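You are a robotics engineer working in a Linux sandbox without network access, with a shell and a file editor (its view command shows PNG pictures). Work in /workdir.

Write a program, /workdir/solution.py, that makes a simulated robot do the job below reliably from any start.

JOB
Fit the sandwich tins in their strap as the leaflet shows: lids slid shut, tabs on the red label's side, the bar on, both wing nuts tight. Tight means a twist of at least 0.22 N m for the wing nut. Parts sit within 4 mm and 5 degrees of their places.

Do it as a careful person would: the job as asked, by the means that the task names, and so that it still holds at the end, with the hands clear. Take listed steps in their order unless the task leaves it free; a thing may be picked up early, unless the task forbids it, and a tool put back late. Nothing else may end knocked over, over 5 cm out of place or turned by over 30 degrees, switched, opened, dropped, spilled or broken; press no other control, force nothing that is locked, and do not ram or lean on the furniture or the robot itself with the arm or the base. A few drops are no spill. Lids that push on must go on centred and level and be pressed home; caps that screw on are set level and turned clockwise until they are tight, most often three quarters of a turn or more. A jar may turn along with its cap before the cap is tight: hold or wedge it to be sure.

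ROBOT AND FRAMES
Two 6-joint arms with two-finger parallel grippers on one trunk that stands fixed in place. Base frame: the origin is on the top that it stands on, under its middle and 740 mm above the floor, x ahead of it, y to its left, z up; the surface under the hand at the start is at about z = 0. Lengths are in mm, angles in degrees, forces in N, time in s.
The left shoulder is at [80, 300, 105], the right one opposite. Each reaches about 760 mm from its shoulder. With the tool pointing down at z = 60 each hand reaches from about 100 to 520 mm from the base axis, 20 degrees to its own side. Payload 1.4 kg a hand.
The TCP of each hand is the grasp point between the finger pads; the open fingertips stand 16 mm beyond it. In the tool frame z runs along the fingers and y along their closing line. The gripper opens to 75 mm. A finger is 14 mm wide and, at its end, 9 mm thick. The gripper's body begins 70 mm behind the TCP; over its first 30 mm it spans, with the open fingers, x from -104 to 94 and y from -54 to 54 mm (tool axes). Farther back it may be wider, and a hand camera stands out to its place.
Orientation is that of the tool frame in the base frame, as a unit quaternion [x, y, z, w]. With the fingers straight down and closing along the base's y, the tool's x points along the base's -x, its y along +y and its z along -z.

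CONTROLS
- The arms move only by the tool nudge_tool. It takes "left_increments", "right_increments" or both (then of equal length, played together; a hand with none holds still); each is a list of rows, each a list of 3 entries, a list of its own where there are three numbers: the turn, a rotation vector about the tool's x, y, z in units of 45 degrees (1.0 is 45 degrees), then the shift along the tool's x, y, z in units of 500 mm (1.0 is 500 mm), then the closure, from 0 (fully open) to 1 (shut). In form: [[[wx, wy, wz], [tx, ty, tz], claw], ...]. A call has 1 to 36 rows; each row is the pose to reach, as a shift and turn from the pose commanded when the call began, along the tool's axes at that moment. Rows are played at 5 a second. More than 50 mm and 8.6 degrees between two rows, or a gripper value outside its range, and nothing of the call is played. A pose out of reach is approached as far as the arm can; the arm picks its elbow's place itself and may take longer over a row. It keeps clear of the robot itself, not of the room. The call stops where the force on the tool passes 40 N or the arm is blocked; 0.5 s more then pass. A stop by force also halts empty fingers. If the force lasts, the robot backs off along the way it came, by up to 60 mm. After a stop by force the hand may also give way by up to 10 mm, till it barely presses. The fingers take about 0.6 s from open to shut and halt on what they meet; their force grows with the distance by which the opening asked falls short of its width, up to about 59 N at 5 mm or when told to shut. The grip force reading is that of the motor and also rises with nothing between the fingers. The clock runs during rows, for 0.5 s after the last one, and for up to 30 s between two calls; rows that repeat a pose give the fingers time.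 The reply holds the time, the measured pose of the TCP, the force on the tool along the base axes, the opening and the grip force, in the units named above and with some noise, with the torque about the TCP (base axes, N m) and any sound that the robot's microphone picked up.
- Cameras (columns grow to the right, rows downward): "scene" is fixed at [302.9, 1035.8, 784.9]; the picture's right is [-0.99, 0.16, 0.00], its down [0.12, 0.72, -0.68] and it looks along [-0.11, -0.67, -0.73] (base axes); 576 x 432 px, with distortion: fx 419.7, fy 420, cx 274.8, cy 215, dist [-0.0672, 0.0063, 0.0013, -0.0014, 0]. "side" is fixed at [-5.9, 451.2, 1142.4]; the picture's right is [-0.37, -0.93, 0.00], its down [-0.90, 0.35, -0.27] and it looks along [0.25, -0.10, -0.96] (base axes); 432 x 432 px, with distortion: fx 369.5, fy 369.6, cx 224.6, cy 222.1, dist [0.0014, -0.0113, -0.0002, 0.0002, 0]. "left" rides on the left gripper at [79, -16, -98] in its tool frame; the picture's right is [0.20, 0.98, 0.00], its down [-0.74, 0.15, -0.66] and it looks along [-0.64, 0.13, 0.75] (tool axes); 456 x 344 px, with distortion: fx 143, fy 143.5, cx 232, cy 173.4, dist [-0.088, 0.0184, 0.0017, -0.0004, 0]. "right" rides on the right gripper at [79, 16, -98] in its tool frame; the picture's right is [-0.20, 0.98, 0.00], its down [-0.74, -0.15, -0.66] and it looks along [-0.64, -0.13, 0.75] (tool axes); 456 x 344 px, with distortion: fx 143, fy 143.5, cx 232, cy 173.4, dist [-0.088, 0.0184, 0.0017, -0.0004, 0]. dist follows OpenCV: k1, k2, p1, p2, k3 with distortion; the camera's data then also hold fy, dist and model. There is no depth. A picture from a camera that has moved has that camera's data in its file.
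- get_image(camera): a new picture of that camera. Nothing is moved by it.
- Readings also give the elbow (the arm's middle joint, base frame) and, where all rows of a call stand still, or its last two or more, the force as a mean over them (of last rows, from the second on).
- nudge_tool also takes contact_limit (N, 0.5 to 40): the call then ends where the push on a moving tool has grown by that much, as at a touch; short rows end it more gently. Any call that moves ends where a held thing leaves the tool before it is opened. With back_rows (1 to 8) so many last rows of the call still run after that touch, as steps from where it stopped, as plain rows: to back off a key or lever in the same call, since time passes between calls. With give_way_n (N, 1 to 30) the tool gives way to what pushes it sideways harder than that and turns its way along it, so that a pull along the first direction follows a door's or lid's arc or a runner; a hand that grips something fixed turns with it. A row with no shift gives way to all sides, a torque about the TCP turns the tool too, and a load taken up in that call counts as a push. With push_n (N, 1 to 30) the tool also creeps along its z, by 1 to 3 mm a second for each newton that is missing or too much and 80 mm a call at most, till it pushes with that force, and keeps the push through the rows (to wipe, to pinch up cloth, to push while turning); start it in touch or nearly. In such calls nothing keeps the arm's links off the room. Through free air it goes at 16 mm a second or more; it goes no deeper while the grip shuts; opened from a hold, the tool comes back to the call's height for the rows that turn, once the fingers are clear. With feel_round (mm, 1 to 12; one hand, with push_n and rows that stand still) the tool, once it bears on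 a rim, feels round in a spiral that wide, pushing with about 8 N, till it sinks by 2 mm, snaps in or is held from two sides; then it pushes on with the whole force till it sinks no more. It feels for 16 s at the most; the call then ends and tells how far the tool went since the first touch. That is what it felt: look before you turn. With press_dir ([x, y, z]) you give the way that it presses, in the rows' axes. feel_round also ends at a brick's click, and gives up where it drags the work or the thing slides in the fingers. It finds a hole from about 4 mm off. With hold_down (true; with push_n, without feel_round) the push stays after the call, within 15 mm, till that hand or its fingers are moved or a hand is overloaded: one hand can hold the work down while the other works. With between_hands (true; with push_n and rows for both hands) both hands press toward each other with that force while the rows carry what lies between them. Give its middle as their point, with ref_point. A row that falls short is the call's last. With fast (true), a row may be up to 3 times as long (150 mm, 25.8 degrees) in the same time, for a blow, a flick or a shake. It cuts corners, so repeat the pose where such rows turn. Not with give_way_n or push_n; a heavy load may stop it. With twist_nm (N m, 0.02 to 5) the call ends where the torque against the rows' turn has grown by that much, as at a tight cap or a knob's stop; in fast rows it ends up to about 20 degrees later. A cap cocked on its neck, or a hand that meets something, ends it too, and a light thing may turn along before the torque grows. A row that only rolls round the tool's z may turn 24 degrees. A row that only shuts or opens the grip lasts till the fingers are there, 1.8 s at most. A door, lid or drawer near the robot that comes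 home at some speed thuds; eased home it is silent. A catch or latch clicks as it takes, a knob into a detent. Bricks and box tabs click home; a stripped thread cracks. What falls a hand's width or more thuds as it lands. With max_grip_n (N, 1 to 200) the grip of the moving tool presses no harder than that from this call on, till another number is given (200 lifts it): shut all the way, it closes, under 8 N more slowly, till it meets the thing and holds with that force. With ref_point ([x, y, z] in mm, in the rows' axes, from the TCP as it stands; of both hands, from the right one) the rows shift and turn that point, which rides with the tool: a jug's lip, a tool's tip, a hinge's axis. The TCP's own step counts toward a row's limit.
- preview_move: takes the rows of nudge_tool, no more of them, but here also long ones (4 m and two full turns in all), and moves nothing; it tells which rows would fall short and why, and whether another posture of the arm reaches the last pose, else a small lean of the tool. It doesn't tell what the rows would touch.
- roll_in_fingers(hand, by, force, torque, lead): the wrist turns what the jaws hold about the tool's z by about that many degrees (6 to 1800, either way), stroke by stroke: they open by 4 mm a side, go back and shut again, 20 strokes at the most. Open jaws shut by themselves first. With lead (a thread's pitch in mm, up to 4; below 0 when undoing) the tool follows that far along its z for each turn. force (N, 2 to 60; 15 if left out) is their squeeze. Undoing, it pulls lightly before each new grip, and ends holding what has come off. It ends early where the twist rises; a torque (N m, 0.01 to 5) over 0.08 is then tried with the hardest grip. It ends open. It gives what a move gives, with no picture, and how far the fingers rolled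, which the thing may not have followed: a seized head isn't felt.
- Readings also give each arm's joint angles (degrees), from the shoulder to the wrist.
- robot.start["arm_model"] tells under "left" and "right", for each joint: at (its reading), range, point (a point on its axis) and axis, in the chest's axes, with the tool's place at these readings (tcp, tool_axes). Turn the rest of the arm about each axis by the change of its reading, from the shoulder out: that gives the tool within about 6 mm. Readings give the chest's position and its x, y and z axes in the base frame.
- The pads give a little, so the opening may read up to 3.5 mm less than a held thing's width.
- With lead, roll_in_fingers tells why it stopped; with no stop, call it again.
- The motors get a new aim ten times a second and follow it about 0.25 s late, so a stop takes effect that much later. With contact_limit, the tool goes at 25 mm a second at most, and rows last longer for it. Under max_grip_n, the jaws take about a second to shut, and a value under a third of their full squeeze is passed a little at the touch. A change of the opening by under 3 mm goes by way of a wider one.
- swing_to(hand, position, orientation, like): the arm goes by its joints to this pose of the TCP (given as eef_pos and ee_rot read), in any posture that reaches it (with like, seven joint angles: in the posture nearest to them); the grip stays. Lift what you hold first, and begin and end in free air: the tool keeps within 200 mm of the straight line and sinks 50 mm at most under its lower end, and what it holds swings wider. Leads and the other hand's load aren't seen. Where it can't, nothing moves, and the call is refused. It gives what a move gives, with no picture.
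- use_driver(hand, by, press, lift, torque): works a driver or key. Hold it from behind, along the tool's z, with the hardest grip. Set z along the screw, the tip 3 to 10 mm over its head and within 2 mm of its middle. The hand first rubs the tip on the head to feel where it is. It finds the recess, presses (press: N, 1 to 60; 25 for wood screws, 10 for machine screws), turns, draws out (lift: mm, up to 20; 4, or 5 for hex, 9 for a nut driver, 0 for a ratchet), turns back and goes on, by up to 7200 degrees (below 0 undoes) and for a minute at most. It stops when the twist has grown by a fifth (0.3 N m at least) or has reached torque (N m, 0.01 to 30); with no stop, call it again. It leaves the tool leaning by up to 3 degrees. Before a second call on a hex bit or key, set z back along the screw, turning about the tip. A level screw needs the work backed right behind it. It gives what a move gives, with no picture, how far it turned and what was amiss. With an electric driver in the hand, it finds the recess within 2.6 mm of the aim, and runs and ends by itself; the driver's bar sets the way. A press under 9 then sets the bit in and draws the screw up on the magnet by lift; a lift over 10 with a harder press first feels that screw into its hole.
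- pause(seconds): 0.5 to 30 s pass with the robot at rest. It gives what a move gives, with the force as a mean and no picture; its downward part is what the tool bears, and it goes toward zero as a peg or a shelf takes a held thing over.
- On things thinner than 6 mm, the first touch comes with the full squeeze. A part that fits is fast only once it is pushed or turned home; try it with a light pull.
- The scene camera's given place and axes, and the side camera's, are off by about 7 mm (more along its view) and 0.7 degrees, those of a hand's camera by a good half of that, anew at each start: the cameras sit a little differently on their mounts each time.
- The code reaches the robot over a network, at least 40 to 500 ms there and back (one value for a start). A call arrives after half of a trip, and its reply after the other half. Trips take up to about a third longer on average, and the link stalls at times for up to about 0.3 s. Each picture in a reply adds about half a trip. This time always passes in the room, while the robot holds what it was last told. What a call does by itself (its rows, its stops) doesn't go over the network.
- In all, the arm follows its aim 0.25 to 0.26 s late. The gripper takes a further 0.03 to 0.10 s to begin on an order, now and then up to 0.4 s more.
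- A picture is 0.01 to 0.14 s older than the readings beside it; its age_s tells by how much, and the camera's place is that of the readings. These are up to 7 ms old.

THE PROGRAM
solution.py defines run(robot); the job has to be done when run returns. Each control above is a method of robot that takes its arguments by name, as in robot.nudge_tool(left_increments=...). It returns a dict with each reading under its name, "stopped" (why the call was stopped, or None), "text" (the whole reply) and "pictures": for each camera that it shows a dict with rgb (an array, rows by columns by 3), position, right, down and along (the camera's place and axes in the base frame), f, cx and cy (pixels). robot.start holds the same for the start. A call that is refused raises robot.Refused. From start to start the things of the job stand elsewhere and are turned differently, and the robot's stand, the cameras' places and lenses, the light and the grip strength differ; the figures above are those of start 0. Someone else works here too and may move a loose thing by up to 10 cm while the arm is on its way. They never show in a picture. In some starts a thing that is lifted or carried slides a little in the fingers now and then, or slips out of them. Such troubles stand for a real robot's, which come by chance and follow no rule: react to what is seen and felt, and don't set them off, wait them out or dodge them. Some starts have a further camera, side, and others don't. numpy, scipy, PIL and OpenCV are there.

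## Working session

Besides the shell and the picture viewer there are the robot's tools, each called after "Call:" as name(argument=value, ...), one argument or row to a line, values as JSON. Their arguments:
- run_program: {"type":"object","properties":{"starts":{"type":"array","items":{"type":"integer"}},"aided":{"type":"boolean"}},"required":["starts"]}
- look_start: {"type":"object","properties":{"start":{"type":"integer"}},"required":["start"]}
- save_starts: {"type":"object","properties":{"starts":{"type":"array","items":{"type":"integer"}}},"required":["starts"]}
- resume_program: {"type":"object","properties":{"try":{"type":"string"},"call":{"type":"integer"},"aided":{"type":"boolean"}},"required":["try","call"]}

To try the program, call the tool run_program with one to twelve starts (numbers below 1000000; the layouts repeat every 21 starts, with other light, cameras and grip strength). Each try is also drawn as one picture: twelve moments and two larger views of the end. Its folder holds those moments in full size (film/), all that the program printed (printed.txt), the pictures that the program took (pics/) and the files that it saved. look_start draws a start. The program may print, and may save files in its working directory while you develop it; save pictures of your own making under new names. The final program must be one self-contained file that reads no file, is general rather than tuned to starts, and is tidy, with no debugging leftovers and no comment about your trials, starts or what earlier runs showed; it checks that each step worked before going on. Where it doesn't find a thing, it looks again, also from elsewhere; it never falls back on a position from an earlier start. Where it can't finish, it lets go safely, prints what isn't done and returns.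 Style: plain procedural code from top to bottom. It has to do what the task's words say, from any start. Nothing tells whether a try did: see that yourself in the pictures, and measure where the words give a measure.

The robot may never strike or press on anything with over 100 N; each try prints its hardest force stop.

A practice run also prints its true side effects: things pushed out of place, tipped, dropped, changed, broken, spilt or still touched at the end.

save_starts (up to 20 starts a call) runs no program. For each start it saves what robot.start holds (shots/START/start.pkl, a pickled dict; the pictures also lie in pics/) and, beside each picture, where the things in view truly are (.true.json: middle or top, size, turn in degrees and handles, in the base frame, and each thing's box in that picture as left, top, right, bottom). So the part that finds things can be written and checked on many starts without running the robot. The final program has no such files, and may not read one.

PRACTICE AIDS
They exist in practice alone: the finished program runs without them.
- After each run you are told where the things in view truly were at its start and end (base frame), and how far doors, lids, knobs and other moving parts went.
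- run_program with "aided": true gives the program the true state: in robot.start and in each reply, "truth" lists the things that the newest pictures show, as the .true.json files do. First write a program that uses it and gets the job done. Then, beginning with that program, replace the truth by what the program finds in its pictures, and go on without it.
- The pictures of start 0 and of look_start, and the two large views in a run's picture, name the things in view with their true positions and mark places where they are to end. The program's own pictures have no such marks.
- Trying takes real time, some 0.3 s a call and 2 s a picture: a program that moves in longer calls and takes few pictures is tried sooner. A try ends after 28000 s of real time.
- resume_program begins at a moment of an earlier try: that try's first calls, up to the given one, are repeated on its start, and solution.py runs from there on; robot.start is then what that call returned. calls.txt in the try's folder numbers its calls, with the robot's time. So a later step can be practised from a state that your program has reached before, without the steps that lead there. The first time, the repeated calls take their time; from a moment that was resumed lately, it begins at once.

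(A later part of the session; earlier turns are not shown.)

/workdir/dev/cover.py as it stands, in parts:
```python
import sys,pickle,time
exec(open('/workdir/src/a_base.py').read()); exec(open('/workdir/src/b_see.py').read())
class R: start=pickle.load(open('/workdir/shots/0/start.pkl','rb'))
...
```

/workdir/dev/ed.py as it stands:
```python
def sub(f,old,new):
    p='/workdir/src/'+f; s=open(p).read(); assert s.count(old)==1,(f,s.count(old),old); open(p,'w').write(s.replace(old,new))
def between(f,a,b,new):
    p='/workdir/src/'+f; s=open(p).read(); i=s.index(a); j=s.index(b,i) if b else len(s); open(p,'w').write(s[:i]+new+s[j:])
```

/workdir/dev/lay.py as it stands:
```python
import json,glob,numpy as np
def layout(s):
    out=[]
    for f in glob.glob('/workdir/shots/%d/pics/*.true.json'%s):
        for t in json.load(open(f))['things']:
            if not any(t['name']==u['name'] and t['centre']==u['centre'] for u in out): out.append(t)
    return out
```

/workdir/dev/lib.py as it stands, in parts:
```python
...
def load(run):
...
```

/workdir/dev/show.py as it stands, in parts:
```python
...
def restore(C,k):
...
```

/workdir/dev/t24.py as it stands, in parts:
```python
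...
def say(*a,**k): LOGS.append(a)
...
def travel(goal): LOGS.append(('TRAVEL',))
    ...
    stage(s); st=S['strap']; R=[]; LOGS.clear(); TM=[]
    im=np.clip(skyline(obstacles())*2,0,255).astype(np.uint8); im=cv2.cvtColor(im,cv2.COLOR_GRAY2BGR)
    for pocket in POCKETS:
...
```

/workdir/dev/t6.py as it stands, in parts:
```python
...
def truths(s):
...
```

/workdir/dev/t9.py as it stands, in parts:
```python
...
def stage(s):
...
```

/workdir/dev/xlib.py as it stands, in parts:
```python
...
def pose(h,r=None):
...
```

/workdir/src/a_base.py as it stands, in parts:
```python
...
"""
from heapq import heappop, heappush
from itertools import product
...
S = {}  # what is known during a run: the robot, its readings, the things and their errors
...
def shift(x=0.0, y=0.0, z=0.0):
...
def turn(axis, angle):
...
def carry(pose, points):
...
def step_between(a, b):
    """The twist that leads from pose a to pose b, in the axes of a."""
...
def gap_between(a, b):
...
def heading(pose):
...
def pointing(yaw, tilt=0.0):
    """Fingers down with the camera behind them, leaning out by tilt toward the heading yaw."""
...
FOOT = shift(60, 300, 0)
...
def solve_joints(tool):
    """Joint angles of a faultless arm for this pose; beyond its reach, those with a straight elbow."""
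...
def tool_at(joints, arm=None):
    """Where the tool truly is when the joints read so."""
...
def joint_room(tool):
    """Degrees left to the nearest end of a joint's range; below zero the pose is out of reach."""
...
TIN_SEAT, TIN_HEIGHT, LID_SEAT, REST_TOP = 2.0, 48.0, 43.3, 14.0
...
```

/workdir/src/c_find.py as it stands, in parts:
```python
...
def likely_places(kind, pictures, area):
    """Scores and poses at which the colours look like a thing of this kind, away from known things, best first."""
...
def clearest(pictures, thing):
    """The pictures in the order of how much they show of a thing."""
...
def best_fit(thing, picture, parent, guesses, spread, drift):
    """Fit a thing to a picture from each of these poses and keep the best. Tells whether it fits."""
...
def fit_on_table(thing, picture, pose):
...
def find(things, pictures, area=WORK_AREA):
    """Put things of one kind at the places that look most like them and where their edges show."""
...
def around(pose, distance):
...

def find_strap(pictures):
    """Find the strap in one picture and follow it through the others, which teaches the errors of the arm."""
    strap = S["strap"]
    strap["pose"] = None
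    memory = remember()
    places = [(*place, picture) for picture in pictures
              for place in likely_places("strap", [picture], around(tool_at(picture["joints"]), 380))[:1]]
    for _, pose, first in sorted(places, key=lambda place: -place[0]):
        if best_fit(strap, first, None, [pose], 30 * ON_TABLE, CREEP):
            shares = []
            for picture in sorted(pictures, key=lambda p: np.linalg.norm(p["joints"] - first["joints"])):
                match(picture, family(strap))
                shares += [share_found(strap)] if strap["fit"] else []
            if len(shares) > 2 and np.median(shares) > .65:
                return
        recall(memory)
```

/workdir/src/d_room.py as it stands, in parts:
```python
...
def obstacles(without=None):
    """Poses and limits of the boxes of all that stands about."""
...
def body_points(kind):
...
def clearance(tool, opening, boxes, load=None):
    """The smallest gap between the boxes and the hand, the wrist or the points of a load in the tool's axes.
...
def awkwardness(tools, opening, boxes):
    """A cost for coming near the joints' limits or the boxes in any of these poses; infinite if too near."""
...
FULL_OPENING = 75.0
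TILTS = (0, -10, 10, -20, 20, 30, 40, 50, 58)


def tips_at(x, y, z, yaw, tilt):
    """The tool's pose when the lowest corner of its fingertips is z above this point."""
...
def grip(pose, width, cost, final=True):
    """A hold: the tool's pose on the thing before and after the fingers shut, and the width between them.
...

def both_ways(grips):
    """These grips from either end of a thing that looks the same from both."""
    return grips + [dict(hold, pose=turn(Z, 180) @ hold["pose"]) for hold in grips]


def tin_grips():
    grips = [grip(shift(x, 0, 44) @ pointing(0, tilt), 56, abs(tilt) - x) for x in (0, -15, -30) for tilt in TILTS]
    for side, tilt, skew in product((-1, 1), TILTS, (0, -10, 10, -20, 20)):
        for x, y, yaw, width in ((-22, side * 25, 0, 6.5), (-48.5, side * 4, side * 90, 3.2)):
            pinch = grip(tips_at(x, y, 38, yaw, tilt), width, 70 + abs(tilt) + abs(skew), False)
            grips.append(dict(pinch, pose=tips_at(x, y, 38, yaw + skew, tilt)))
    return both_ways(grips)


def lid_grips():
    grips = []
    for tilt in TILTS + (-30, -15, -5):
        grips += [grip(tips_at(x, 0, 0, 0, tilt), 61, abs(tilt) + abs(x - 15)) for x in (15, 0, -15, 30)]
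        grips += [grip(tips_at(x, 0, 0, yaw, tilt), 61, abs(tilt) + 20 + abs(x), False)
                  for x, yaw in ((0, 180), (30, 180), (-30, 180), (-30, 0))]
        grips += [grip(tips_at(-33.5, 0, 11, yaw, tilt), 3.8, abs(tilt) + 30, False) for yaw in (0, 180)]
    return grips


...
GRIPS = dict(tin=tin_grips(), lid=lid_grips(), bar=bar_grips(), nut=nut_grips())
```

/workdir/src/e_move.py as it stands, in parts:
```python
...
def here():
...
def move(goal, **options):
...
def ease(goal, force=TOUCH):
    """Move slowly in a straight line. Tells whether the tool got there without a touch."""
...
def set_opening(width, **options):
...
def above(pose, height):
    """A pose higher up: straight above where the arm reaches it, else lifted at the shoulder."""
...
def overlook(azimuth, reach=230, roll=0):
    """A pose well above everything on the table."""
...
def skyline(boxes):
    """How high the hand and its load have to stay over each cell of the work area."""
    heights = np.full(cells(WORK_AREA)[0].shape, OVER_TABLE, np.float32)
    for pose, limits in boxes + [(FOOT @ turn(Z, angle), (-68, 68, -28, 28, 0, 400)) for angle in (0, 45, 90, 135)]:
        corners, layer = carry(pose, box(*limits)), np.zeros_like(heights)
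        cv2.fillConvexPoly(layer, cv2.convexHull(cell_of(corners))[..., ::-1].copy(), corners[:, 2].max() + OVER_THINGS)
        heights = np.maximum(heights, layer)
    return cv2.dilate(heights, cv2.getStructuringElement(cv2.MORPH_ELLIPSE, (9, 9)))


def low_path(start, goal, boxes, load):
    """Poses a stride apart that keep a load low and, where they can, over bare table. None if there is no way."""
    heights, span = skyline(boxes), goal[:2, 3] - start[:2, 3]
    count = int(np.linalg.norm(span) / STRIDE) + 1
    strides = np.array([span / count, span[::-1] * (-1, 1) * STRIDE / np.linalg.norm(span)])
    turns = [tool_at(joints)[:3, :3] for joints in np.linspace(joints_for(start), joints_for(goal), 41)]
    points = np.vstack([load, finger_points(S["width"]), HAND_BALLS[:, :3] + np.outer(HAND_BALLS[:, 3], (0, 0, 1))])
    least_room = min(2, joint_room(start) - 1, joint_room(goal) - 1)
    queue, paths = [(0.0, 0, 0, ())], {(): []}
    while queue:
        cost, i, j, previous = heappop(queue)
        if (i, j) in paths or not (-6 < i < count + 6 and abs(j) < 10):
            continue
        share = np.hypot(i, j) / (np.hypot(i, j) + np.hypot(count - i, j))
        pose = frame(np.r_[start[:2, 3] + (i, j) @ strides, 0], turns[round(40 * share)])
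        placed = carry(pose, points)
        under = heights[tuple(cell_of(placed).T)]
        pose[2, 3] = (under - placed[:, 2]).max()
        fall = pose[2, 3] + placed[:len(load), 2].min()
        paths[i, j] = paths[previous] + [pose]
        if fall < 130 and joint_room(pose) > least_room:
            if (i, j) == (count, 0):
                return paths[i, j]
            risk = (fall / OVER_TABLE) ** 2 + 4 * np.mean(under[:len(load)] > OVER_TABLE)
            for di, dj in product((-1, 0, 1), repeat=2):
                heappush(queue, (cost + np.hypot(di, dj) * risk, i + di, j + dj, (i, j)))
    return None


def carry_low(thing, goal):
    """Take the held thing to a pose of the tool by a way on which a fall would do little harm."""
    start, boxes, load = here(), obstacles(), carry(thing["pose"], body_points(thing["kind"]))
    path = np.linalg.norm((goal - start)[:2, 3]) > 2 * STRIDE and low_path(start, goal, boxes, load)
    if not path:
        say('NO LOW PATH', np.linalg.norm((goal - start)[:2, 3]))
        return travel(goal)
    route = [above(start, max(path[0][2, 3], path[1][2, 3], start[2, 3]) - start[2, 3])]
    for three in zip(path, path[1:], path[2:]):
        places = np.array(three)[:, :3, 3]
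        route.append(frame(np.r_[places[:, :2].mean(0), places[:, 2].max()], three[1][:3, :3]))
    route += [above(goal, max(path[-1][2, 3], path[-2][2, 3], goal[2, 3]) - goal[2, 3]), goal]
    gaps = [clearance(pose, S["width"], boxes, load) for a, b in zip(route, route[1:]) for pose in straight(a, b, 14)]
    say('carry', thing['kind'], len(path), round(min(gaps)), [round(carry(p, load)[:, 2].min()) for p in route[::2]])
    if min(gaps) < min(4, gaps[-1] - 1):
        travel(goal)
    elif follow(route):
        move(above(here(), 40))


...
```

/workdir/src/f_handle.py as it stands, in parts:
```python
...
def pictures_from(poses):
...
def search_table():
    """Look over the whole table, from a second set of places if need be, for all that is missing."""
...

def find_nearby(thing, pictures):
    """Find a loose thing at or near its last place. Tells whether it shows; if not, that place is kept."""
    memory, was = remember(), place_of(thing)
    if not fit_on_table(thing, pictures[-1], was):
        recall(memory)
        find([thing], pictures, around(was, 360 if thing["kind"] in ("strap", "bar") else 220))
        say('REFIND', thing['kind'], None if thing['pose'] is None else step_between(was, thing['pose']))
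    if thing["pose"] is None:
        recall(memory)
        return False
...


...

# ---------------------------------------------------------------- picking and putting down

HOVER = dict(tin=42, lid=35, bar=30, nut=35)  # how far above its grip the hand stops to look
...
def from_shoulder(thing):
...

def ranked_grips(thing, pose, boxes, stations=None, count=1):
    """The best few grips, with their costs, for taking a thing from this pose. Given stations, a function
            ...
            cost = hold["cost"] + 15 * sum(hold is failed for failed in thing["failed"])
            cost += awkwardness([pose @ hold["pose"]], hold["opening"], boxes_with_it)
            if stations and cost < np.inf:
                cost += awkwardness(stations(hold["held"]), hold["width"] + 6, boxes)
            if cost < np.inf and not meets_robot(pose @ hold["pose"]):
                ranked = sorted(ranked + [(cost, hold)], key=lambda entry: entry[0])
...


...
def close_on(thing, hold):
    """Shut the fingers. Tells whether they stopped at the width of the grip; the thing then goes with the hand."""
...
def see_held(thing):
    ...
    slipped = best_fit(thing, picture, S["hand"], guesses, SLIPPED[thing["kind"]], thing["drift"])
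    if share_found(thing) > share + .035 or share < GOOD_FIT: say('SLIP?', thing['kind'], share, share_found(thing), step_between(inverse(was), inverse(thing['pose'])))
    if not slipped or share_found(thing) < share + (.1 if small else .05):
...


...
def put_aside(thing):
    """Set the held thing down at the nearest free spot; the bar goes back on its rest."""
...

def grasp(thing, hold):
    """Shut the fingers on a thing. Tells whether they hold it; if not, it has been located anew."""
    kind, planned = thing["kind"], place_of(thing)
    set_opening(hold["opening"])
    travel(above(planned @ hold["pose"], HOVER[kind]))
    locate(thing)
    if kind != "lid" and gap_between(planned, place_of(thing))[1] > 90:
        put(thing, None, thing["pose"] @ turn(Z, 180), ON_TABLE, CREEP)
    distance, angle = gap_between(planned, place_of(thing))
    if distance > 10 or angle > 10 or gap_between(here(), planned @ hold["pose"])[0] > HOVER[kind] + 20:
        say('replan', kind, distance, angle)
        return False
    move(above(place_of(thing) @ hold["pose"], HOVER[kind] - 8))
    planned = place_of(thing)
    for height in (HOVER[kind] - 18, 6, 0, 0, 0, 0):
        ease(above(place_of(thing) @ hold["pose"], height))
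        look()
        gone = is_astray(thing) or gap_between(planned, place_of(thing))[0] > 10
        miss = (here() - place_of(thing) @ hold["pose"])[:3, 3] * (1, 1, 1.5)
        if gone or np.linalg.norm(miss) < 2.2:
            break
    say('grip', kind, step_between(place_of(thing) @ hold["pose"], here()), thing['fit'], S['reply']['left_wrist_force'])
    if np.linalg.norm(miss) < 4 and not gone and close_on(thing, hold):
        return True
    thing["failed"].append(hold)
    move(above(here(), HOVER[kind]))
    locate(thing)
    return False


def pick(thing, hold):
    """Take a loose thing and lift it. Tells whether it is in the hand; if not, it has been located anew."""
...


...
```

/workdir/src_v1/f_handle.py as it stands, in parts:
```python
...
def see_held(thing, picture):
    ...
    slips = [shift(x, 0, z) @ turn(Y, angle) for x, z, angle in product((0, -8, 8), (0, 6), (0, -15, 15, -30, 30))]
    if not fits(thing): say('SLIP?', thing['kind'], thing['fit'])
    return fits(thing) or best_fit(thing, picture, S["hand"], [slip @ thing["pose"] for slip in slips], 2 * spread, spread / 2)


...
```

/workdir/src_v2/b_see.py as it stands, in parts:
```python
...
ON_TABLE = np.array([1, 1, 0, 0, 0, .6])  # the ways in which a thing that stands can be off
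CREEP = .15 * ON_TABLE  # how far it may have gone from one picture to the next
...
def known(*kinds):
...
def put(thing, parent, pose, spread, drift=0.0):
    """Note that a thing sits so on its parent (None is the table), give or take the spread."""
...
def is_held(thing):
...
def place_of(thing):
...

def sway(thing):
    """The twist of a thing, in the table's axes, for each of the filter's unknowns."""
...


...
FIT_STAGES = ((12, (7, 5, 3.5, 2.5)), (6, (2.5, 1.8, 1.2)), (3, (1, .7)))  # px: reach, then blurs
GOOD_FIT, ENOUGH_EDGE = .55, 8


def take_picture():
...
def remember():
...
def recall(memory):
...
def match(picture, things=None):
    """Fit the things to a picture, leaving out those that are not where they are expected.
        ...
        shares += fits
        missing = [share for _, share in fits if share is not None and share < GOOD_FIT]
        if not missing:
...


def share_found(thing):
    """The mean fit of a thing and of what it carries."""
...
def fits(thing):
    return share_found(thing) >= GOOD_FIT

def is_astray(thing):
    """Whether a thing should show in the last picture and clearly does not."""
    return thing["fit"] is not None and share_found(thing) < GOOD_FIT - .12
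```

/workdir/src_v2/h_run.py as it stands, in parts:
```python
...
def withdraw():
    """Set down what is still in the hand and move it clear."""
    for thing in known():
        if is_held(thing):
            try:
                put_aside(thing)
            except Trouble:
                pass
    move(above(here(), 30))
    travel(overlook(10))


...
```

View /workdir/view/a.png

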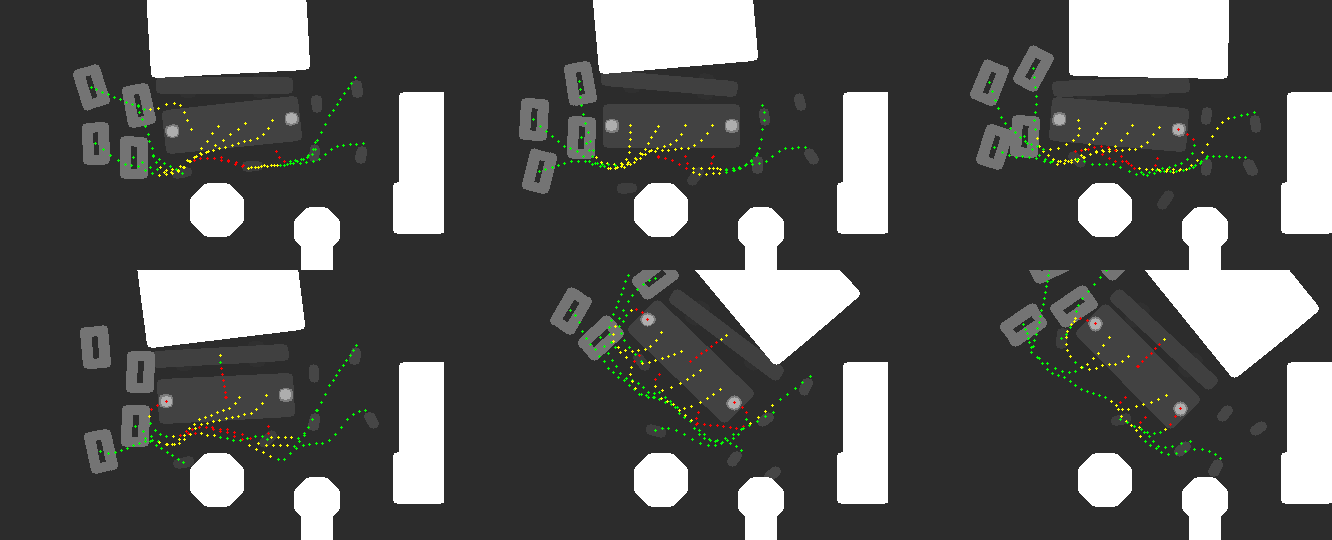

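```bash
cd /workdir/dev; python - <<'E'
from ed import *
sub('e_move.py',''' in boxes + [(FOOT @ turn(Z, angle), (-68, 68, -28, 28, 0, 400)) for angle in (0, 45, 90, 135)]:''',''' in boxes:''')
sub('e_move.py','''    heights, span = skyline(boxes), goal[:2, 3] - start[:2, 3]
''','''    tall = [(pose, limits) for pose, limits in boxes if limits[5] > 100]
    heights = skyline([(pose, limits) for pose, limits in boxes if limits[5] <= 100])
    span = goal[:2, 3] - start[:2, 3]
''')
sub('e_move.py','''    least_room = min(2, joint_room(start) - 1, joint_room(goal) - 1)
''','''    least_room = min(3, joint_room(start), joint_room(goal)) - 1
    least_gap = min(14, *(clearance(pose, S["width"], tall, load) for pose in (start, goal))) - 4
''')
sub('e_move.py','''        if fall < 130 and joint_room(pose) > least_room:''','''        if joint_room(pose) > least_room and clearance(pose, S["width"], tall, load) > least_gap:''')
sub('e_move.py','''    if min(gaps) < min(4, gaps[-1] - 1):''','''    if min(gaps) < min(5, gaps[0], gaps[-1]) - 2:''')
E
sed -i 's/im=np.clip(skyline(obstacles())/im=np.clip(skyline(obstacles())/' t24.py
export OMP_NUM_THREADS=1; (python t24.py 0 1 2 3 4 5 6 7 8 9 10 > o1.txt 2>&1 & python t24.py 11 12 13 14 15 16 17 18 19 20 > o2.txt 2>&1; wait); cat o1.txt o2.txt | cut -c1-220
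```

```text
0 1.5 t23/10/31 t23/10/28 t21/10/28 t18/10/28 l10/12/35 l17/10/30 l23/10/31 l8/40/22 l23/9/41 b8/10/69 n6/28/22 n32/12/41 n20/11/44
1 1.8 t23/10/30 t24/10/28 t22/10/28 t21/10/26 l10/11/36 l18/10/31 l23/10/35 l28/4/42 b8/10/69 n25/1/47 TRAVEL n21/12/37
2 1.7 t27/10/29 t24/10/27 t22/10/27 t16/10/28 l10/11/39 l19/12/29 l21/12/33 l44/2/38 TRAVEL b8/10/69 n14/12/39
3 1.3 t23/10/30 t22/10/28 t23/10/29 t20/10/26 l11/10/30 l18/12/31 l23/12/35 l29/10/41 b7/10/70 n22/13/33 n27/12/46
4 1.8 t22/10/31 t24/10/28 t18/8/28 t18/10/27 l11/10/33 l20/10/32 l23/10/31 l29/10/44 b7/10/70 n6/52/22 n29/12/37 n24/13/34
5 1.5 t22/10/31 t24/10/29 t22/10/28 t25/10/28 l11/10/32 l24/11/29 l27/10/33 l9/40/22 l26/10/42 b8/10/69 n8/25/22 n35/10/29 n23/13/39
6 1.6 t30/10/29 t22/10/29 t14/10/30 t17/10/27 l10/12/35 l18/11/30 l24/12/34 l7/41/22 l24/10/41 b8/10/63 n17/13/35 n14/13/39
7 1.7 t23/10/31 t23/10/29 t15/10/30 t18/10/27 l9/12/32 l21/12/27 l22/11/33 l28/10/44 b7/11/70 n25/12/42 n23/9/35
8 1.6 t22/10/30 t22/10/28 t21/10/27 t19/8/27 l10/11/40 l21/10/29 l23/7/37 l30/10/41 b7/11/70 n23/12/35 n28/13/33
9 1.8 t21/10/29 t27/10/27 t19/10/25 t22/10/26 l10/10/39 l21/12/27 l24/12/35 l30/10/43 b7/10/70 n9/43/22 n29/13/32 n26/12/34
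10 2.2 t21/10/31 t23/10/27 t18/10/27 t24/10/25 l10/12/36 l20/10/31 l22/10/37 l46/11/37 b8/10/69 n22/13/49 n23/12/46
11 1.5 t22/10/26 t24/10/25 t22/10/28 t17/9/22 t9/10/32 l11/12/34 l23/0/30 l22/11/28 l32/11/39 b8/10/69 n18/10/35 n12/12/44
12 1.6 t24/10/29 t25/10/26 t22/10/27 t25/10/25 l8/12/39 l18/10/33 l23/11/31 l32/2/41 TRAVEL b6/10/70 n26/13/37 n26/13/36
13 1.6 t7/50/22 t23/10/26 NO LOW PATH TRAVEL t25/10/28 t16/41/22 t13/10/27 l11/12/30 l20/9/31 l23/10/28 l32/-11/28 TRAVEL b7/11/70 n11/12/42 n7/12/55
Traceback (most recent call last):
  File "/workdir/dev/t24.py", line 25, in <module>
    t=nearest_loose('lid'); do(t,lambda h:[on(tin,-b,0,LID_SEAT+z)@h for b,z in((93,12),(93,0),(0,0))]); put(t,tin,shift(z=LID_SEAT),np.zeros(6)); t['done']=True
                            ~~^^^^^^^^^^^^^^^^^^^^^^^^^^^^^^^^^^^^^^^^^^^^^^^^^^^^^^^^^^^^^^^^^^^^^^^^^
  File "/workdir/dev/t24.py", line 13, in do
    hold,spot=plan_pick(t,stations); tool=above(place_of(t)@hold['pose'],25); S['joints']=joints_for(tool); S['width']=hold['width']; S['cur']=t
              ~~~~~~~~~^^^^^^^^^^^^
  File "/workdir/src/f_handle.py", line 151, in plan_pick
    raise Trouble("no way to take hold of a " + thing["kind"])
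lib.Trouble: no way to take hold of a lid
```

```bash
cd /workdir/dev; python - <<'E'
from ed import *
sub('d_room.py','''        grips += [grip(tips_at(-33.5, 0, 11, yaw, tilt), 3.8, abs(tilt) + 30, False) for yaw in (0, 180)]''','''        grips += [pinch(-33.5, 0, 11, yaw, tilt, skew, 3.8, 30) for yaw in (0, 180) for skew in SKEWS + (-30, 30)]''')
sub('d_room.py','''    for side, tilt, skew in product((-1, 1), TILTS, (0, -10, 10, -20, 20)):
        for x, y, yaw, width in ((-22, side * 25, 0, 6.5), (-48.5, side * 4, side * 90, 3.2)):
            pinch = grip(tips_at(x, y, 38, yaw, tilt), width, 70 + abs(tilt) + abs(skew), False)
            grips.append(dict(pinch, pose=tips_at(x, y, 38, yaw + skew, tilt)))
''','''    for side, tilt, skew in product((-1, 1), TILTS, SKEWS):
        grips += [pinch(-22, side * 25, 38, 0, tilt, skew, 6.5, 70), pinch(-48.5, side * 4, 38, side * 90, tilt, skew, 3.2, 70)]
''')
sub('d_room.py','''def both_ways(grips):''','''def pinch(x, y, z, yaw, tilt, skew, width, cost):
    """A hold on a thin wall. The fingers may come askew; the thing turns as they shut."""
    hold = grip(tips_at(x, y, z, yaw, tilt), width, cost + abs(tilt) + abs(skew), False)
    return dict(hold, pose=tips_at(x, y, z, yaw + skew, tilt), opening=24 + abs(skew) / 4)


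def both_ways(grips):''')
sub('d_room.py','''TILTS = (0, -10, 10, -20, 20, 30, 40, 50, 58)
''','''TILTS, SKEWS = (0, -10, 10, -20, 20, 30, 40, 50, 58), (0, -10, 10, -20, 20)
''')
E
export OMP_NUM_THREADS=1; (PERT=0 python t9.py `seq 0 20` > o1.txt 2>&1 & PERT=-5 python t9.py `seq 0 20` > o2.txt 2>&1; wait); paste o1.txt o2.txt | sed 's/ t[0-9]*:[0-9]*\( \)/\1/g; s/ t[0-9]*:[0-9]*\( \)/\1/g' | cut -c1-200
```

```text
 0 t527:20 l357:0 l460:10 l481:10 l574:40>440 6.3	 0 t527:20 l357:0 l460:10 l481:10 l574:40>440 6.6
 1 t468:10 l333:0 l436:0 l472:0 l542:30 0.4	 1 t468:10 l333:0 l436:0 l472:0 l542:30 0.4
 2 t530:20 l346:0 l423:0 l436:0 l574:30 0.3	 2 t530:20 l346:0 l423:0 l436:0 l574:30 0.4
 3 t516:10 l346:0 l439:10 l449:0 l533:30 0.3	 3 t516:10 l346:0 l439:10 l449:0 l533:30 0.4
 4 t457:0 l349:0 l444:0 l451:0 l530:20 0.3	 4 t457:0 l349:0 l444:0 l451:0 l530:20 0.4
 5 t540:30 l362:0 l456:0 l492:0 l582:40>440 7.8	 5 t540:30 l362:0 l456:0 l492:0 l582:40>440 6.8
 6 t497:10 l327:0 l436:0 l449:0 l553:50>440 7.1	 6 t497:10 l327:0 l436:0 l449:0 l553:50>440 7.1
 7 t525:30 l337:0 l412:0 l433:0 l488:10 0.5	 7 t525:30 l337:0 l412:0 l433:0 l488:10 0.6
 8 t539:30 l343:0 l468:0 l525:20 l545:40 0.5	 8 t539:30 l343:0 l468:0 l525:20 l545:40 0.5
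 9 t527:20 l314:0 l383:0 l447:0 l536:30 0.5	 9 t527:20 l314:0 l383:0 l447:0 l536:30 0.5
10 t531:40 l324:0 l439:0 l461:0 l544:30 0.6	10 t531:40 l324:0 l439:0 l461:0 l544:30 0.6
11 t721:128>440 l256:0 l362:25 l393:0 l543:30 25.2	11 t721:128>440 l256:0 l393:0 l543:30 XXX 28.4
12 t542:30 l339:0 l433:0 l435:0 l598:40 7.9	12 t542:30 l339:0 l433:0 l435:0 l598:40 7.8
13 t525:90>440 t668:120>440 l280:0 l352:10 l442:10 l515:40 17.6	13 t525:90>440 t668:120>440 l280:0 l352:20>300 l442:10 l515:40 24.7
14 t523:20 l336:0 l429:0 l487:25 l582:70>440 8.1	14 t523:20 l336:0 l429:0 l487:25 l582:70>440 8.8
15 t618:110>440 t728:138>440 l302:0 l347:15>349 l464:10 l494:10 24.7	15 t618:110>440 t728:138>440 l302:0 l464:10 l494:50>440 XXX 37.0
16 t563:30 l341:0 l419:0 l435:0 l530:20>440 9.0	16 t563:30 l341:0 l419:0 l435:0 l530:20>440 9.9
17 t575:50 l333:0 l464:0 l502:20>440 l585:40 17.1	17 t575:50 l333:0 l464:0 l502:20>440 l585:40 13.1
18 t539:20 l353:0 l451:0 l513:20 l565:40 0.6	18 t539:20 l353:0 l451:0 l513:20 l565:40 0.6
19 t476:10 l345:0 l460:0 l507:20>440 l593:40>440 18.2	19 t476:10 l345:0 l460:0 l507:20>440 l593:40>440 17.4
20 t488:10 l332:0 l432:0 l452:0 l550:40 0.5	20 t488:10 l332:0 l432:0 l452:0 l550:40 0.5
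```

```bash
cd /workdir/dev; export OMP_NUM_THREADS=1; cat > t25.py <<'E'
from t9 import *
import lib
for s in (11,15):
    stage(s)
    for t in known('lid'):
        p=place_of(t); b=obstacles(without=t)
        print(s,p[:2,3].round(),round(heading(p)),[(round(c),h['width']) for c,h in ranked_grips(t,p,b,count=3)],end=' | ')
        G=GRIPS['lid']; GRIPS['lid']=[grip(tips_at(-33.5,0,11,y,tl),27.4,abs(tl)+30,False) for y in (90,-90) for tl in TILTS+(-30,)]
        print([(round(c),h['width']) for c,h in ranked_grips(t,p,b,count=3)]); GRIPS['lid']=G
E
PERT=-5 python t25.py; PERT=-3.5 python t25.py
```

```text
11 [128.  52.] -45 [(0, 61), (5, 61), (10, 61)] | [(57, 27.4), (66, 27.4), (67, 27.4)]
11 [ 67. -62.] -55 [] | []
11 [232. -54.] -57 [(0, 61), (5, 61), (10, 61)] | [(37, 27.4), (37, 27.4), (47, 27.4)]
11 [ 331. -171.] -27 [(30, 61), (35, 61), (40, 61)] | [(56, 27.4), (66, 27.4), (69, 27.4)]
15 [164.  16.] -59 [(0, 61), (5, 61), (10, 61)] | [(37, 27.4), (47, 27.4), (56, 27.4)]
15 [ 86. -47.] -56 [] | []
15 [ 294. -102.] -52 [(10, 61), (20, 61), (25, 61)] | [(37, 27.4), (37, 27.4), (47, 27.4)]
15 [ 149. -187.] -43 [(57, 3.8), (58, 3.8), (63, 3.8)] | [(66, 27.4), (76, 27.4), (83, 27.4)]
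11 [134.  54.] -44 [(0, 61), (5, 61), (10, 61)] | [(47, 27.4), (56, 27.4), (57, 27.4)]
11 [ 77. -62.] -54 [] | []
11 [241. -50.] -56 [(0, 61), (5, 61), (10, 61)] | [(37, 27.4), (37, 27.4), (47, 27.4)]
11 [ 343. -164.] -26 [(30, 61), (35, 61), (40, 61)] | [(56, 27.4), (66, 27.4), (69, 27.4)]
15 [171.  19.] -58 [(0, 61), (5, 61), (10, 61)] | [(37, 27.4), (47, 27.4), (47, 27.4)]
15 [ 95. -46.] -54 [(85, 61)] | [(78, 27.4), (87, 27.4)]
15 [304. -96.] -50 [(10, 61), (20, 61), (25, 61)] | [(37, 27.4), (37, 27.4), (47, 27.4)]
15 [ 162. -184.] -42 [(47, 3.8), (48, 3.8), (49, 61)] | [(66, 27.4), (76, 27.4), (83, 27.4)]
```

```bash
cd /workdir/dev; export OMP_NUM_THREADS=1; cat > t26.py <<'E'
from t6 import *
from show import restore
for f in sorted(glob.glob('/workdir/runs/01[4-9]*/log.pkl')):
    run=f.split('/')[-2]; s=int(run.split('start')[1])%21; C=load(run)
    if len(C)<30: continue
    restore(C,28); T=truths(s); d=[]
    for t in known('tin','lid','strap'):
        if t['parent'] is not None: continue
        p=t['pose'][:2,3]-(60,300); q=min((q[:2,3]-(60,300) for k,q in T if k==t['kind']),key=lambda q:np.linalg.norm(q-p))
        d.append(np.degrees(np.arctan2(p[1],p[0])-np.arctan2(q[1],q[0])))
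    print(run[-8:],round(np.median(d),1),end='; ')
E
python t26.py
```

```text
4_start0 1.0; 4_start1 -1.1; _start11 -1.8; _start13 -1.1; 4_start3 -1.2; 4_start5 0.3; 4_start8 0.4; _start21 0.9; _start26 0.3; _start44 0.3; _start46 0.5; _start49 -0.4; _start51 -1.3; _start21 0.9; _start26 0.3; _start49 -0.4; _start51 -1.2; _start26 0.3; _start51 -1.3; 
```

```bash
cd /workdir/dev; python - <<'E'
from ed import *
# thresholds by kind
sub('b_see.py','''GOOD_FIT, ENOUGH_EDGE = .55, 8
''','''GOOD_FIT = dict(strap=.55, tin=.55, lid=.55, bar=.55, nut=.46)  # the share of its edges that must show
ENOUGH_EDGE = 8
''')
between('b_see.py','''        missing = [share for _, share in fits''','''        recall(memory)''','''        spare = [(t, share - GOOD_FIT[t["kind"]]) for t, share in fits if share is not None]
        worst = min([margin for _, margin in spare], default=0)
        if worst >= 0:
            break
        things = [t for t, margin in spare if margin > min(worst + .15, 0)]
''')
sub('b_see.py','return share_found(thing) >= GOOD_FIT','return share_found(thing) >= GOOD_FIT[thing["kind"]]')
sub('b_see.py','share_found(thing) < GOOD_FIT - .12','share_found(thing) < GOOD_FIT[thing["kind"]] - .12')
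sub('f_handle.py','share < GOOD_FIT: say','not fits(thing): say')
# fallen things
sub('c_find.py','''def find_strap(pictures):''','''def slants(axis, angle, *heights):
    return [(turn(axis, side * angle), height) for side, height in product((-1, 1), heights)]


# How a thing that fell can come to lie: turned so about its middle, which is then this high.
MIDDLE = dict(tin=24, lid=4, bar=4, nut=7)
LIES = dict(
    tin=slants(X, 25, 34) + slants(Y, 18, 38) + slants(X, 55, 38) + slants(X, 90, 25, 46) + [(np.eye(4), 47)],
    lid=slants(Y, 12, 16) + slants(Y, 30, 30) + slants(X, 25, 18, 40) + [(np.eye(4), z) for z in (28, 54)],
    bar=slants(X, 5, 22, 70) + slants(Y, 90, 24) + [(np.eye(4), z) for z in (4, 18, 58, 72)],
    nut=[(turn(Z, angle) @ turn(Y, 72), 8) for angle in range(0, 360, 30)])


def mean_fit(thing, pictures):
    """Fit a thing to each picture that shows it. Gives the mean share of its edges that was found."""
    shares = []
    for picture in pictures * 2:
        match(picture, [thing])
        shares += [] if thing["fit"] is None else [thing["fit"]]
    return np.mean(shares[len(shares) // 2:] or [0])


def find_fallen(thing, pictures):
    """Find a thing near its last place, however it lies. Tells whether it shows."""
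    kind, was, before = thing["kind"], place_of(thing), remember()
    thing["pose"] = None
    trials = []
    for place in [was] + [pose for _, pose in likely_places(kind, pictures, around(was, 220))[:3]]:
        put(thing, None, place, 7 * ON_TABLE)
        picture = clearest(pictures, thing)[0]
        eye = (tool_at(picture["joints"]) @ S["camera"]["pose"])[:3, 3]
        sight = carry(place, (0, 0, MIDDLE[kind])) - eye
        fit_on_table(thing, picture, shift(*place[:2, 3], REST_TOP * (kind == "bar")) @ turn(Z, heading(place)))
        trials.append((share_found(thing), .06, remember()))
        for lie, height in LIES[kind]:
            recall(before)
            middle = shift(*eye + sight * (height - eye[2]) / sight[2]) @ turn(Z, heading(place))
            best_fit(thing, picture, None, [middle @ lie @ shift(z=-MIDDLE[kind])], (9, 9, 9, 13, 13, 13), .2)
            trials.append((share_found(thing), 0, remember()))
        recall(before)
    results = []
    for _, bonus, memory in sorted(trials, key=lambda trial: -trial[0] - trial[1])[:5]:
        recall(memory)
        share = mean_fit(thing, pictures)
        sunk = carry(thing["pose"], body_points(kind))[:, 2].min() < -6
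        results.append((0 if sunk else share + bonus, remember()))
    share, memory = max(results, key=lambda result: result[0])
    say('FALLEN', kind, [round(r[0], 2) for r in results], step_between(np.eye(4), memory[2][1 + [t is thing for t in S['things']].index(True)]['pose']))
    recall(memory if share > GOOD_FIT[kind] + .06 else before)
    S["joints"] = pictures[-1]["joints"]
    return share > GOOD_FIT[kind] + .06


def find_strap(pictures):''')
between('f_handle.py','def find_nearby','# ---------------------------------------------------------------- picking','''def find_nearby(thing, picture):
    """Find a loose thing upright at or near its last place. Tells whether it shows clearly; if not, that place is kept."""
    memory, was, long = remember(), place_of(thing), thing["kind"] in ("strap", "bar")
    clear = GOOD_FIT[thing["kind"]] + (0 if long else .1)
    if is_upright(thing) and fit_on_table(thing, picture, was) and share_found(thing) > clear - .1 * (thing["kind"] == "nut"):
        return True
    recall(memory)
    find([thing], [picture], around(was, 360 if long else 170))
    say('REFIND', thing['kind'], None if thing['pose'] is None else (step_between(was, thing['pose']), round(thing['fit'], 2)))
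    if thing["pose"] is None or share_found(thing) < clear:
        recall(memory)
        return False
    return True


def look():
    """Take a picture and bring all poses up to date with it, also those of things that were moved."""
    picture = take_picture()
    match(picture)
    for thing in known("strap", "tin", "lid", "bar"):
        if thing["parent"] is None and is_astray(thing):
            find_nearby(thing, picture)
    return picture


def locate(thing):
    """Make sure where a loose thing is: from here, else from above it, else from all over the table."""
    picture = look()
    if fits(thing) and not (thing["kind"] == "nut" and is_upright(thing)) or find_nearby(thing, picture):
        return
    azimuth, reach = -solve_joints(place_of(thing) @ pointing(0))[0], np.clip(from_shoulder(thing) - 130, 230, 290)
    pictures = pictures_from([overlook(azimuth + aside, reach) for aside in (-22, 22, 0)])
    if not (find_nearby(thing, pictures[-1]) if thing is S["strap"] else find_fallen(thing, pictures)):
        thing["pose"] = None
        search_table()


''')
sub('b_see.py','''def sway(thing):''','''def is_upright(thing):
    """Whether a loose thing stands as it should on the table, or on the bar's rest."""
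    return np.allclose(place_of(thing)[2], (0, 0, 1, REST_TOP * (thing["kind"] == "bar")), atol=.05)


def sway(thing):''')
# approach along the thing's own up
sub('f_handle.py','''def ranked_grips(''','''def backed(pose, hold, distance):
    """The tool's pose at a distance from its grip on a thing at this pose, on the side that is the thing's top."""
    return above(pose @ hold["pose"], distance) if pose[2, 2] > .99 else pose @ shift(z=distance) @ hold["pose"]


def ranked_grips(''')
sub('f_handle.py','''            cost += awkwardness([pose @ hold["pose"]], hold["opening"], boxes_with_it)
''','''            cost += awkwardness([pose @ hold["pose"]], hold["opening"], boxes_with_it)
            if pose[2, 2] <= .99 and cost < np.inf:
                cost += awkwardness([backed(pose, hold, HOVER[thing["kind"]])], hold["opening"], boxes_with_it)
''')
between('f_handle.py','def grasp(','def pick(','''def grasp(thing, hold):
    """Shut the fingers on a thing. Tells whether they hold it; if not, it has been located anew."""
    kind, planned = thing["kind"], place_of(thing)
    set_opening(hold["opening"])
    travel(backed(planned, hold, HOVER[kind]))
    locate(thing)
    if kind != "lid" and gap_between(planned, place_of(thing))[1] > 160:
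        put(thing, None, thing["pose"] @ turn(Z, 180), ON_TABLE, CREEP)
    distance, angle = gap_between(planned, place_of(thing))
    if distance > 10 or angle > 10 or gap_between(here(), planned @ hold["pose"])[0] > HOVER[kind] + 20:
        say('replan', kind, distance, angle)
        return False
    move(backed(place_of(thing), hold, HOVER[kind] - 8))
    planned = place_of(thing)
    for height in (HOVER[kind] - 18, 6, 0, 0, 0, 0):
        ease(backed(place_of(thing), hold, height))
        look()
        gone = is_astray(thing) or gap_between(planned, place_of(thing))[0] > 10
        miss = (here() - place_of(thing) @ hold["pose"])[:3, 3] * (1, 1, 1.5)
        if gone or np.linalg.norm(miss) < 2.2:
            break
    say('grip', kind, step_between(place_of(thing) @ hold["pose"], here()), thing['fit'], S['reply']['left_wrist_force'])
    if np.linalg.norm(miss) < 4 and not gone and close_on(thing, hold):
        return True
    thing["failed"].append(hold)
    move(backed(planned, hold, HOVER[kind]))
    locate(thing)
    return False


''')
sub('h_run.py','''    for thing in known():
        if is_held(thing):
            try:
                put_aside(thing)
            except Trouble:
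                pass
    move(above(here(), 30))
    travel(overlook(10))
''','''    for thing in filter(is_held, known()):
        with suppress(Trouble, S["robot"].Refused):
            put_aside(thing)
    with suppress(S["robot"].Refused):
        move(above(here(), 30))
        travel(overlook(10))
''')
sub('a_base.py','from heapq','from contextlib import suppress\nfrom heapq')
E
cat > y8.py <<'E'
# practice: drop each kind of thing on purpose somewhere along its carry, to exercise the recovery
import random
DROPS=dict(tin=3,lid=3,bar=1,nut=2)
_carry=carry_low; _follow=follow; ARM=[None]
def carry_low(thing,goal):
    if DROPS[thing['kind']]>0 and not thing.get('dropped'): ARM[0]=thing
    try: _carry(thing,goal)
    finally: ARM[0]=None
def follow(poses,**k):
    thing=ARM[0]
    if thing is None or len(poses)<6: return _follow(poses,**k)
    ARM[0]=None; thing['dropped']=True; DROPS[thing['kind']]-=1
    n=RNG.randrange(len(poses)//3,len(poses)); _follow(poses[:n],**k)
    say('DROP',thing['kind'],n,len(poses),place_of(thing)[:3,3])
    S['grip']=float(np.clip(1-(S['width']+9)/75,0,1)); _follow(poses[n:n+1]*4); set_opening(0)
    return 'left'
RNG=random.Random()
_tight=tighten_nut
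def tighten_nut(nut,stud):
    move(above(here(),35)); return True
E
cat y4.py >> y8.py; python build.py y8.py; OMP_NUM_THREADS=1 python t24.py 0 14 | cut -c1-200
```

```text
0 2.6 t23/10/31 t23/10/28 t21/10/28 t18/10/28 l10/12/35 l17/10/30 l23/10/31 l8/40/22 l23/9/41 b8/10/69 n6/28/22 n32/12/41 n20/11/44
14 1.9 t22/10/31 t22/10/28 t21/10/28 t21/10/27 l11/12/30 l18/10/31 l24/10/33 l8/45/22 l26/10/39 b7/10/70 n16/12/37 n7/46/22 n9/12/49
```

Call:
run_program(
  starts=[26,51],
)

```text
start 26: the program ran to its end; ended at 1181 s after 631 calls; force stops 0; side effects: none; picture: runs/021_start26/film.png
truly, at the start (base frame, mm): tin strap middle [306.0, 274.0, 39.0], turned -87.0 degrees; sandwich tin middle [222.0, 545.0, 24.0], turned -92.0 degrees; sliding lid middle [267.0, 2.0, 13.0], turned -102.0 degrees; sandwich tin middle [146.0, 650.0, 24.0], turned -78.0 degrees; sliding lid middle [268.0, -146.0, 13.0], turned -59.0 degrees; sandwich tin middle [384.0, 530.0, 24.0], turned -92.0 degrees; sliding lid middle [413.0, 10.0, 13.0], turned -91.0 degrees; sandwich tin middle [458.0, 665.0, 24.0], turned -85.0 degrees; sliding lid middle [464.0, -119.0, 13.0], turned -99.0 degrees; locking bar middle [432.0, 292.0, 18.0], turned -87.0 degrees; wing nut middle [112.0, 401.0, 11.0], turned -79.0 degrees; wing nut middle [183.0, 148.0, 11.0], turned -43.0 degrees; bar rest middle [432.0, 292.0, 7.0], turned -87.0 degrees; tin strap leaflet middle [601.0, 288.0, 133.0], turned -83.0 degrees
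truly, at the end (base frame, mm): tin strap middle [306.0, 274.0, 39.0], turned -87.0 degrees; sandwich tin middle [314.0, 153.0, 27.0], turned -87.0 degrees; sliding lid middle [313.0, 153.0, 58.0], turned -87.0 degrees; sandwich tin middle [309.0, 234.0, 27.0], turned -87.0 degrees; sliding lid middle [303.0, 314.0, 58.0], turned -87.0 degrees; sandwich tin middle [304.0, 315.0, 27.0], turned -87.0 degrees; sliding lid middle [308.0, 234.0, 58.0], turned -87.0 degrees; sandwich tin middle [300.0, 397.0, 27.0], turned -86.0 degrees; sliding lid middle [299.0, 397.0, 58.0], turned -86.0 degrees; locking bar middle [306.0, 274.0, 57.0], turned -87.0 degrees; wing nut middle [112.0, 401.0, 11.0], turned -79.0 degrees; wing nut middle [185.0, 148.0, 11.0], turned -21.0 degrees; bar rest middle [432.0, 292.0, 7.0], turned -87.0 degrees; tin strap leaflet middle [601.0, 288.0, 133.0], turned -83.0 degrees
Stopped: no way to take hold of a bar. Not fitted: bar, nut, nut.

start 51: the program ran to its end; ended at 1423 s after 1054 calls; force stops 2, the hardest at 40 N; side effects: none; picture: runs/021_start51/film.png
truly, at the start (base frame, mm): tin strap middle [332.0, 288.0, 39.0], turned -92.0 degrees; sandwich tin middle [243.0, 543.0, 24.0], turned -94.0 degrees; sliding lid middle [186.0, 12.0, 13.0], turned -92.0 degrees; sandwich tin middle [272.0, 678.0, 24.0], turned -86.0 degrees; sliding lid middle [206.0, -123.0, 13.0], turned -91.0 degrees; sandwich tin middle [391.0, 545.0, 24.0], turned -75.0 degrees; sliding lid middle [327.0, 25.0, 13.0], turned -89.0 degrees; sandwich tin middle [471.0, 631.0, 24.0], turned -88.0 degrees; sliding lid middle [371.0, -137.0, 13.0], turned -83.0 degrees; locking bar middle [444.0, 267.0, 18.0], turned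 -90.0 degrees; wing nut middle [202.0, 334.0, 11.0], turned -90.0 degrees; wing nut middle [203.0, 109.0, 11.0], turned -76.0 degrees; bar rest middle [444.0, 267.0, 7.0], turned -90.0 degrees; tin strap leaflet middle [585.0, 262.0, 133.0], turned -91.0 degrees
truly, at the end (base frame, mm): tin strap middle [332.0, 288.0, 39.0], turned -91.0 degrees; sandwich tin middle [330.0, 165.0, 27.0], turned -92.0 degrees; sliding lid middle [326.0, 166.0, 58.0], turned -92.0 degrees; sandwich tin middle [334.0, 328.0, 27.0], turned -91.0 degrees; sliding lid middle [333.0, 328.0, 58.0], turned -91.0 degrees; sandwich tin middle [332.0, 247.0, 27.0], turned -91.0 degrees; sliding lid middle [331.0, 247.0, 58.0], turned -91.0 degrees; sandwich tin middle [336.0, 411.0, 27.0], turned -91.0 degrees; sliding lid middle [335.0, 410.0, 58.0], turned -91.0 degrees; locking bar middle [333.0, 289.0, 57.0], turned -91.0 degrees; wing nut middle [328.0, 108.0, 78.0], turned -128.0 degrees; wing nut middle [337.0, 468.0, 78.0], turned -64.0 degrees; bar rest middle [444.0, 267.0, 7.0], turned -90.0 degrees; tin strap leaflet middle [585.0, 262.0, 133.0], turned -91.0 degrees
Stopped: no way to take hold of a nut. Not fitted: nut.
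```

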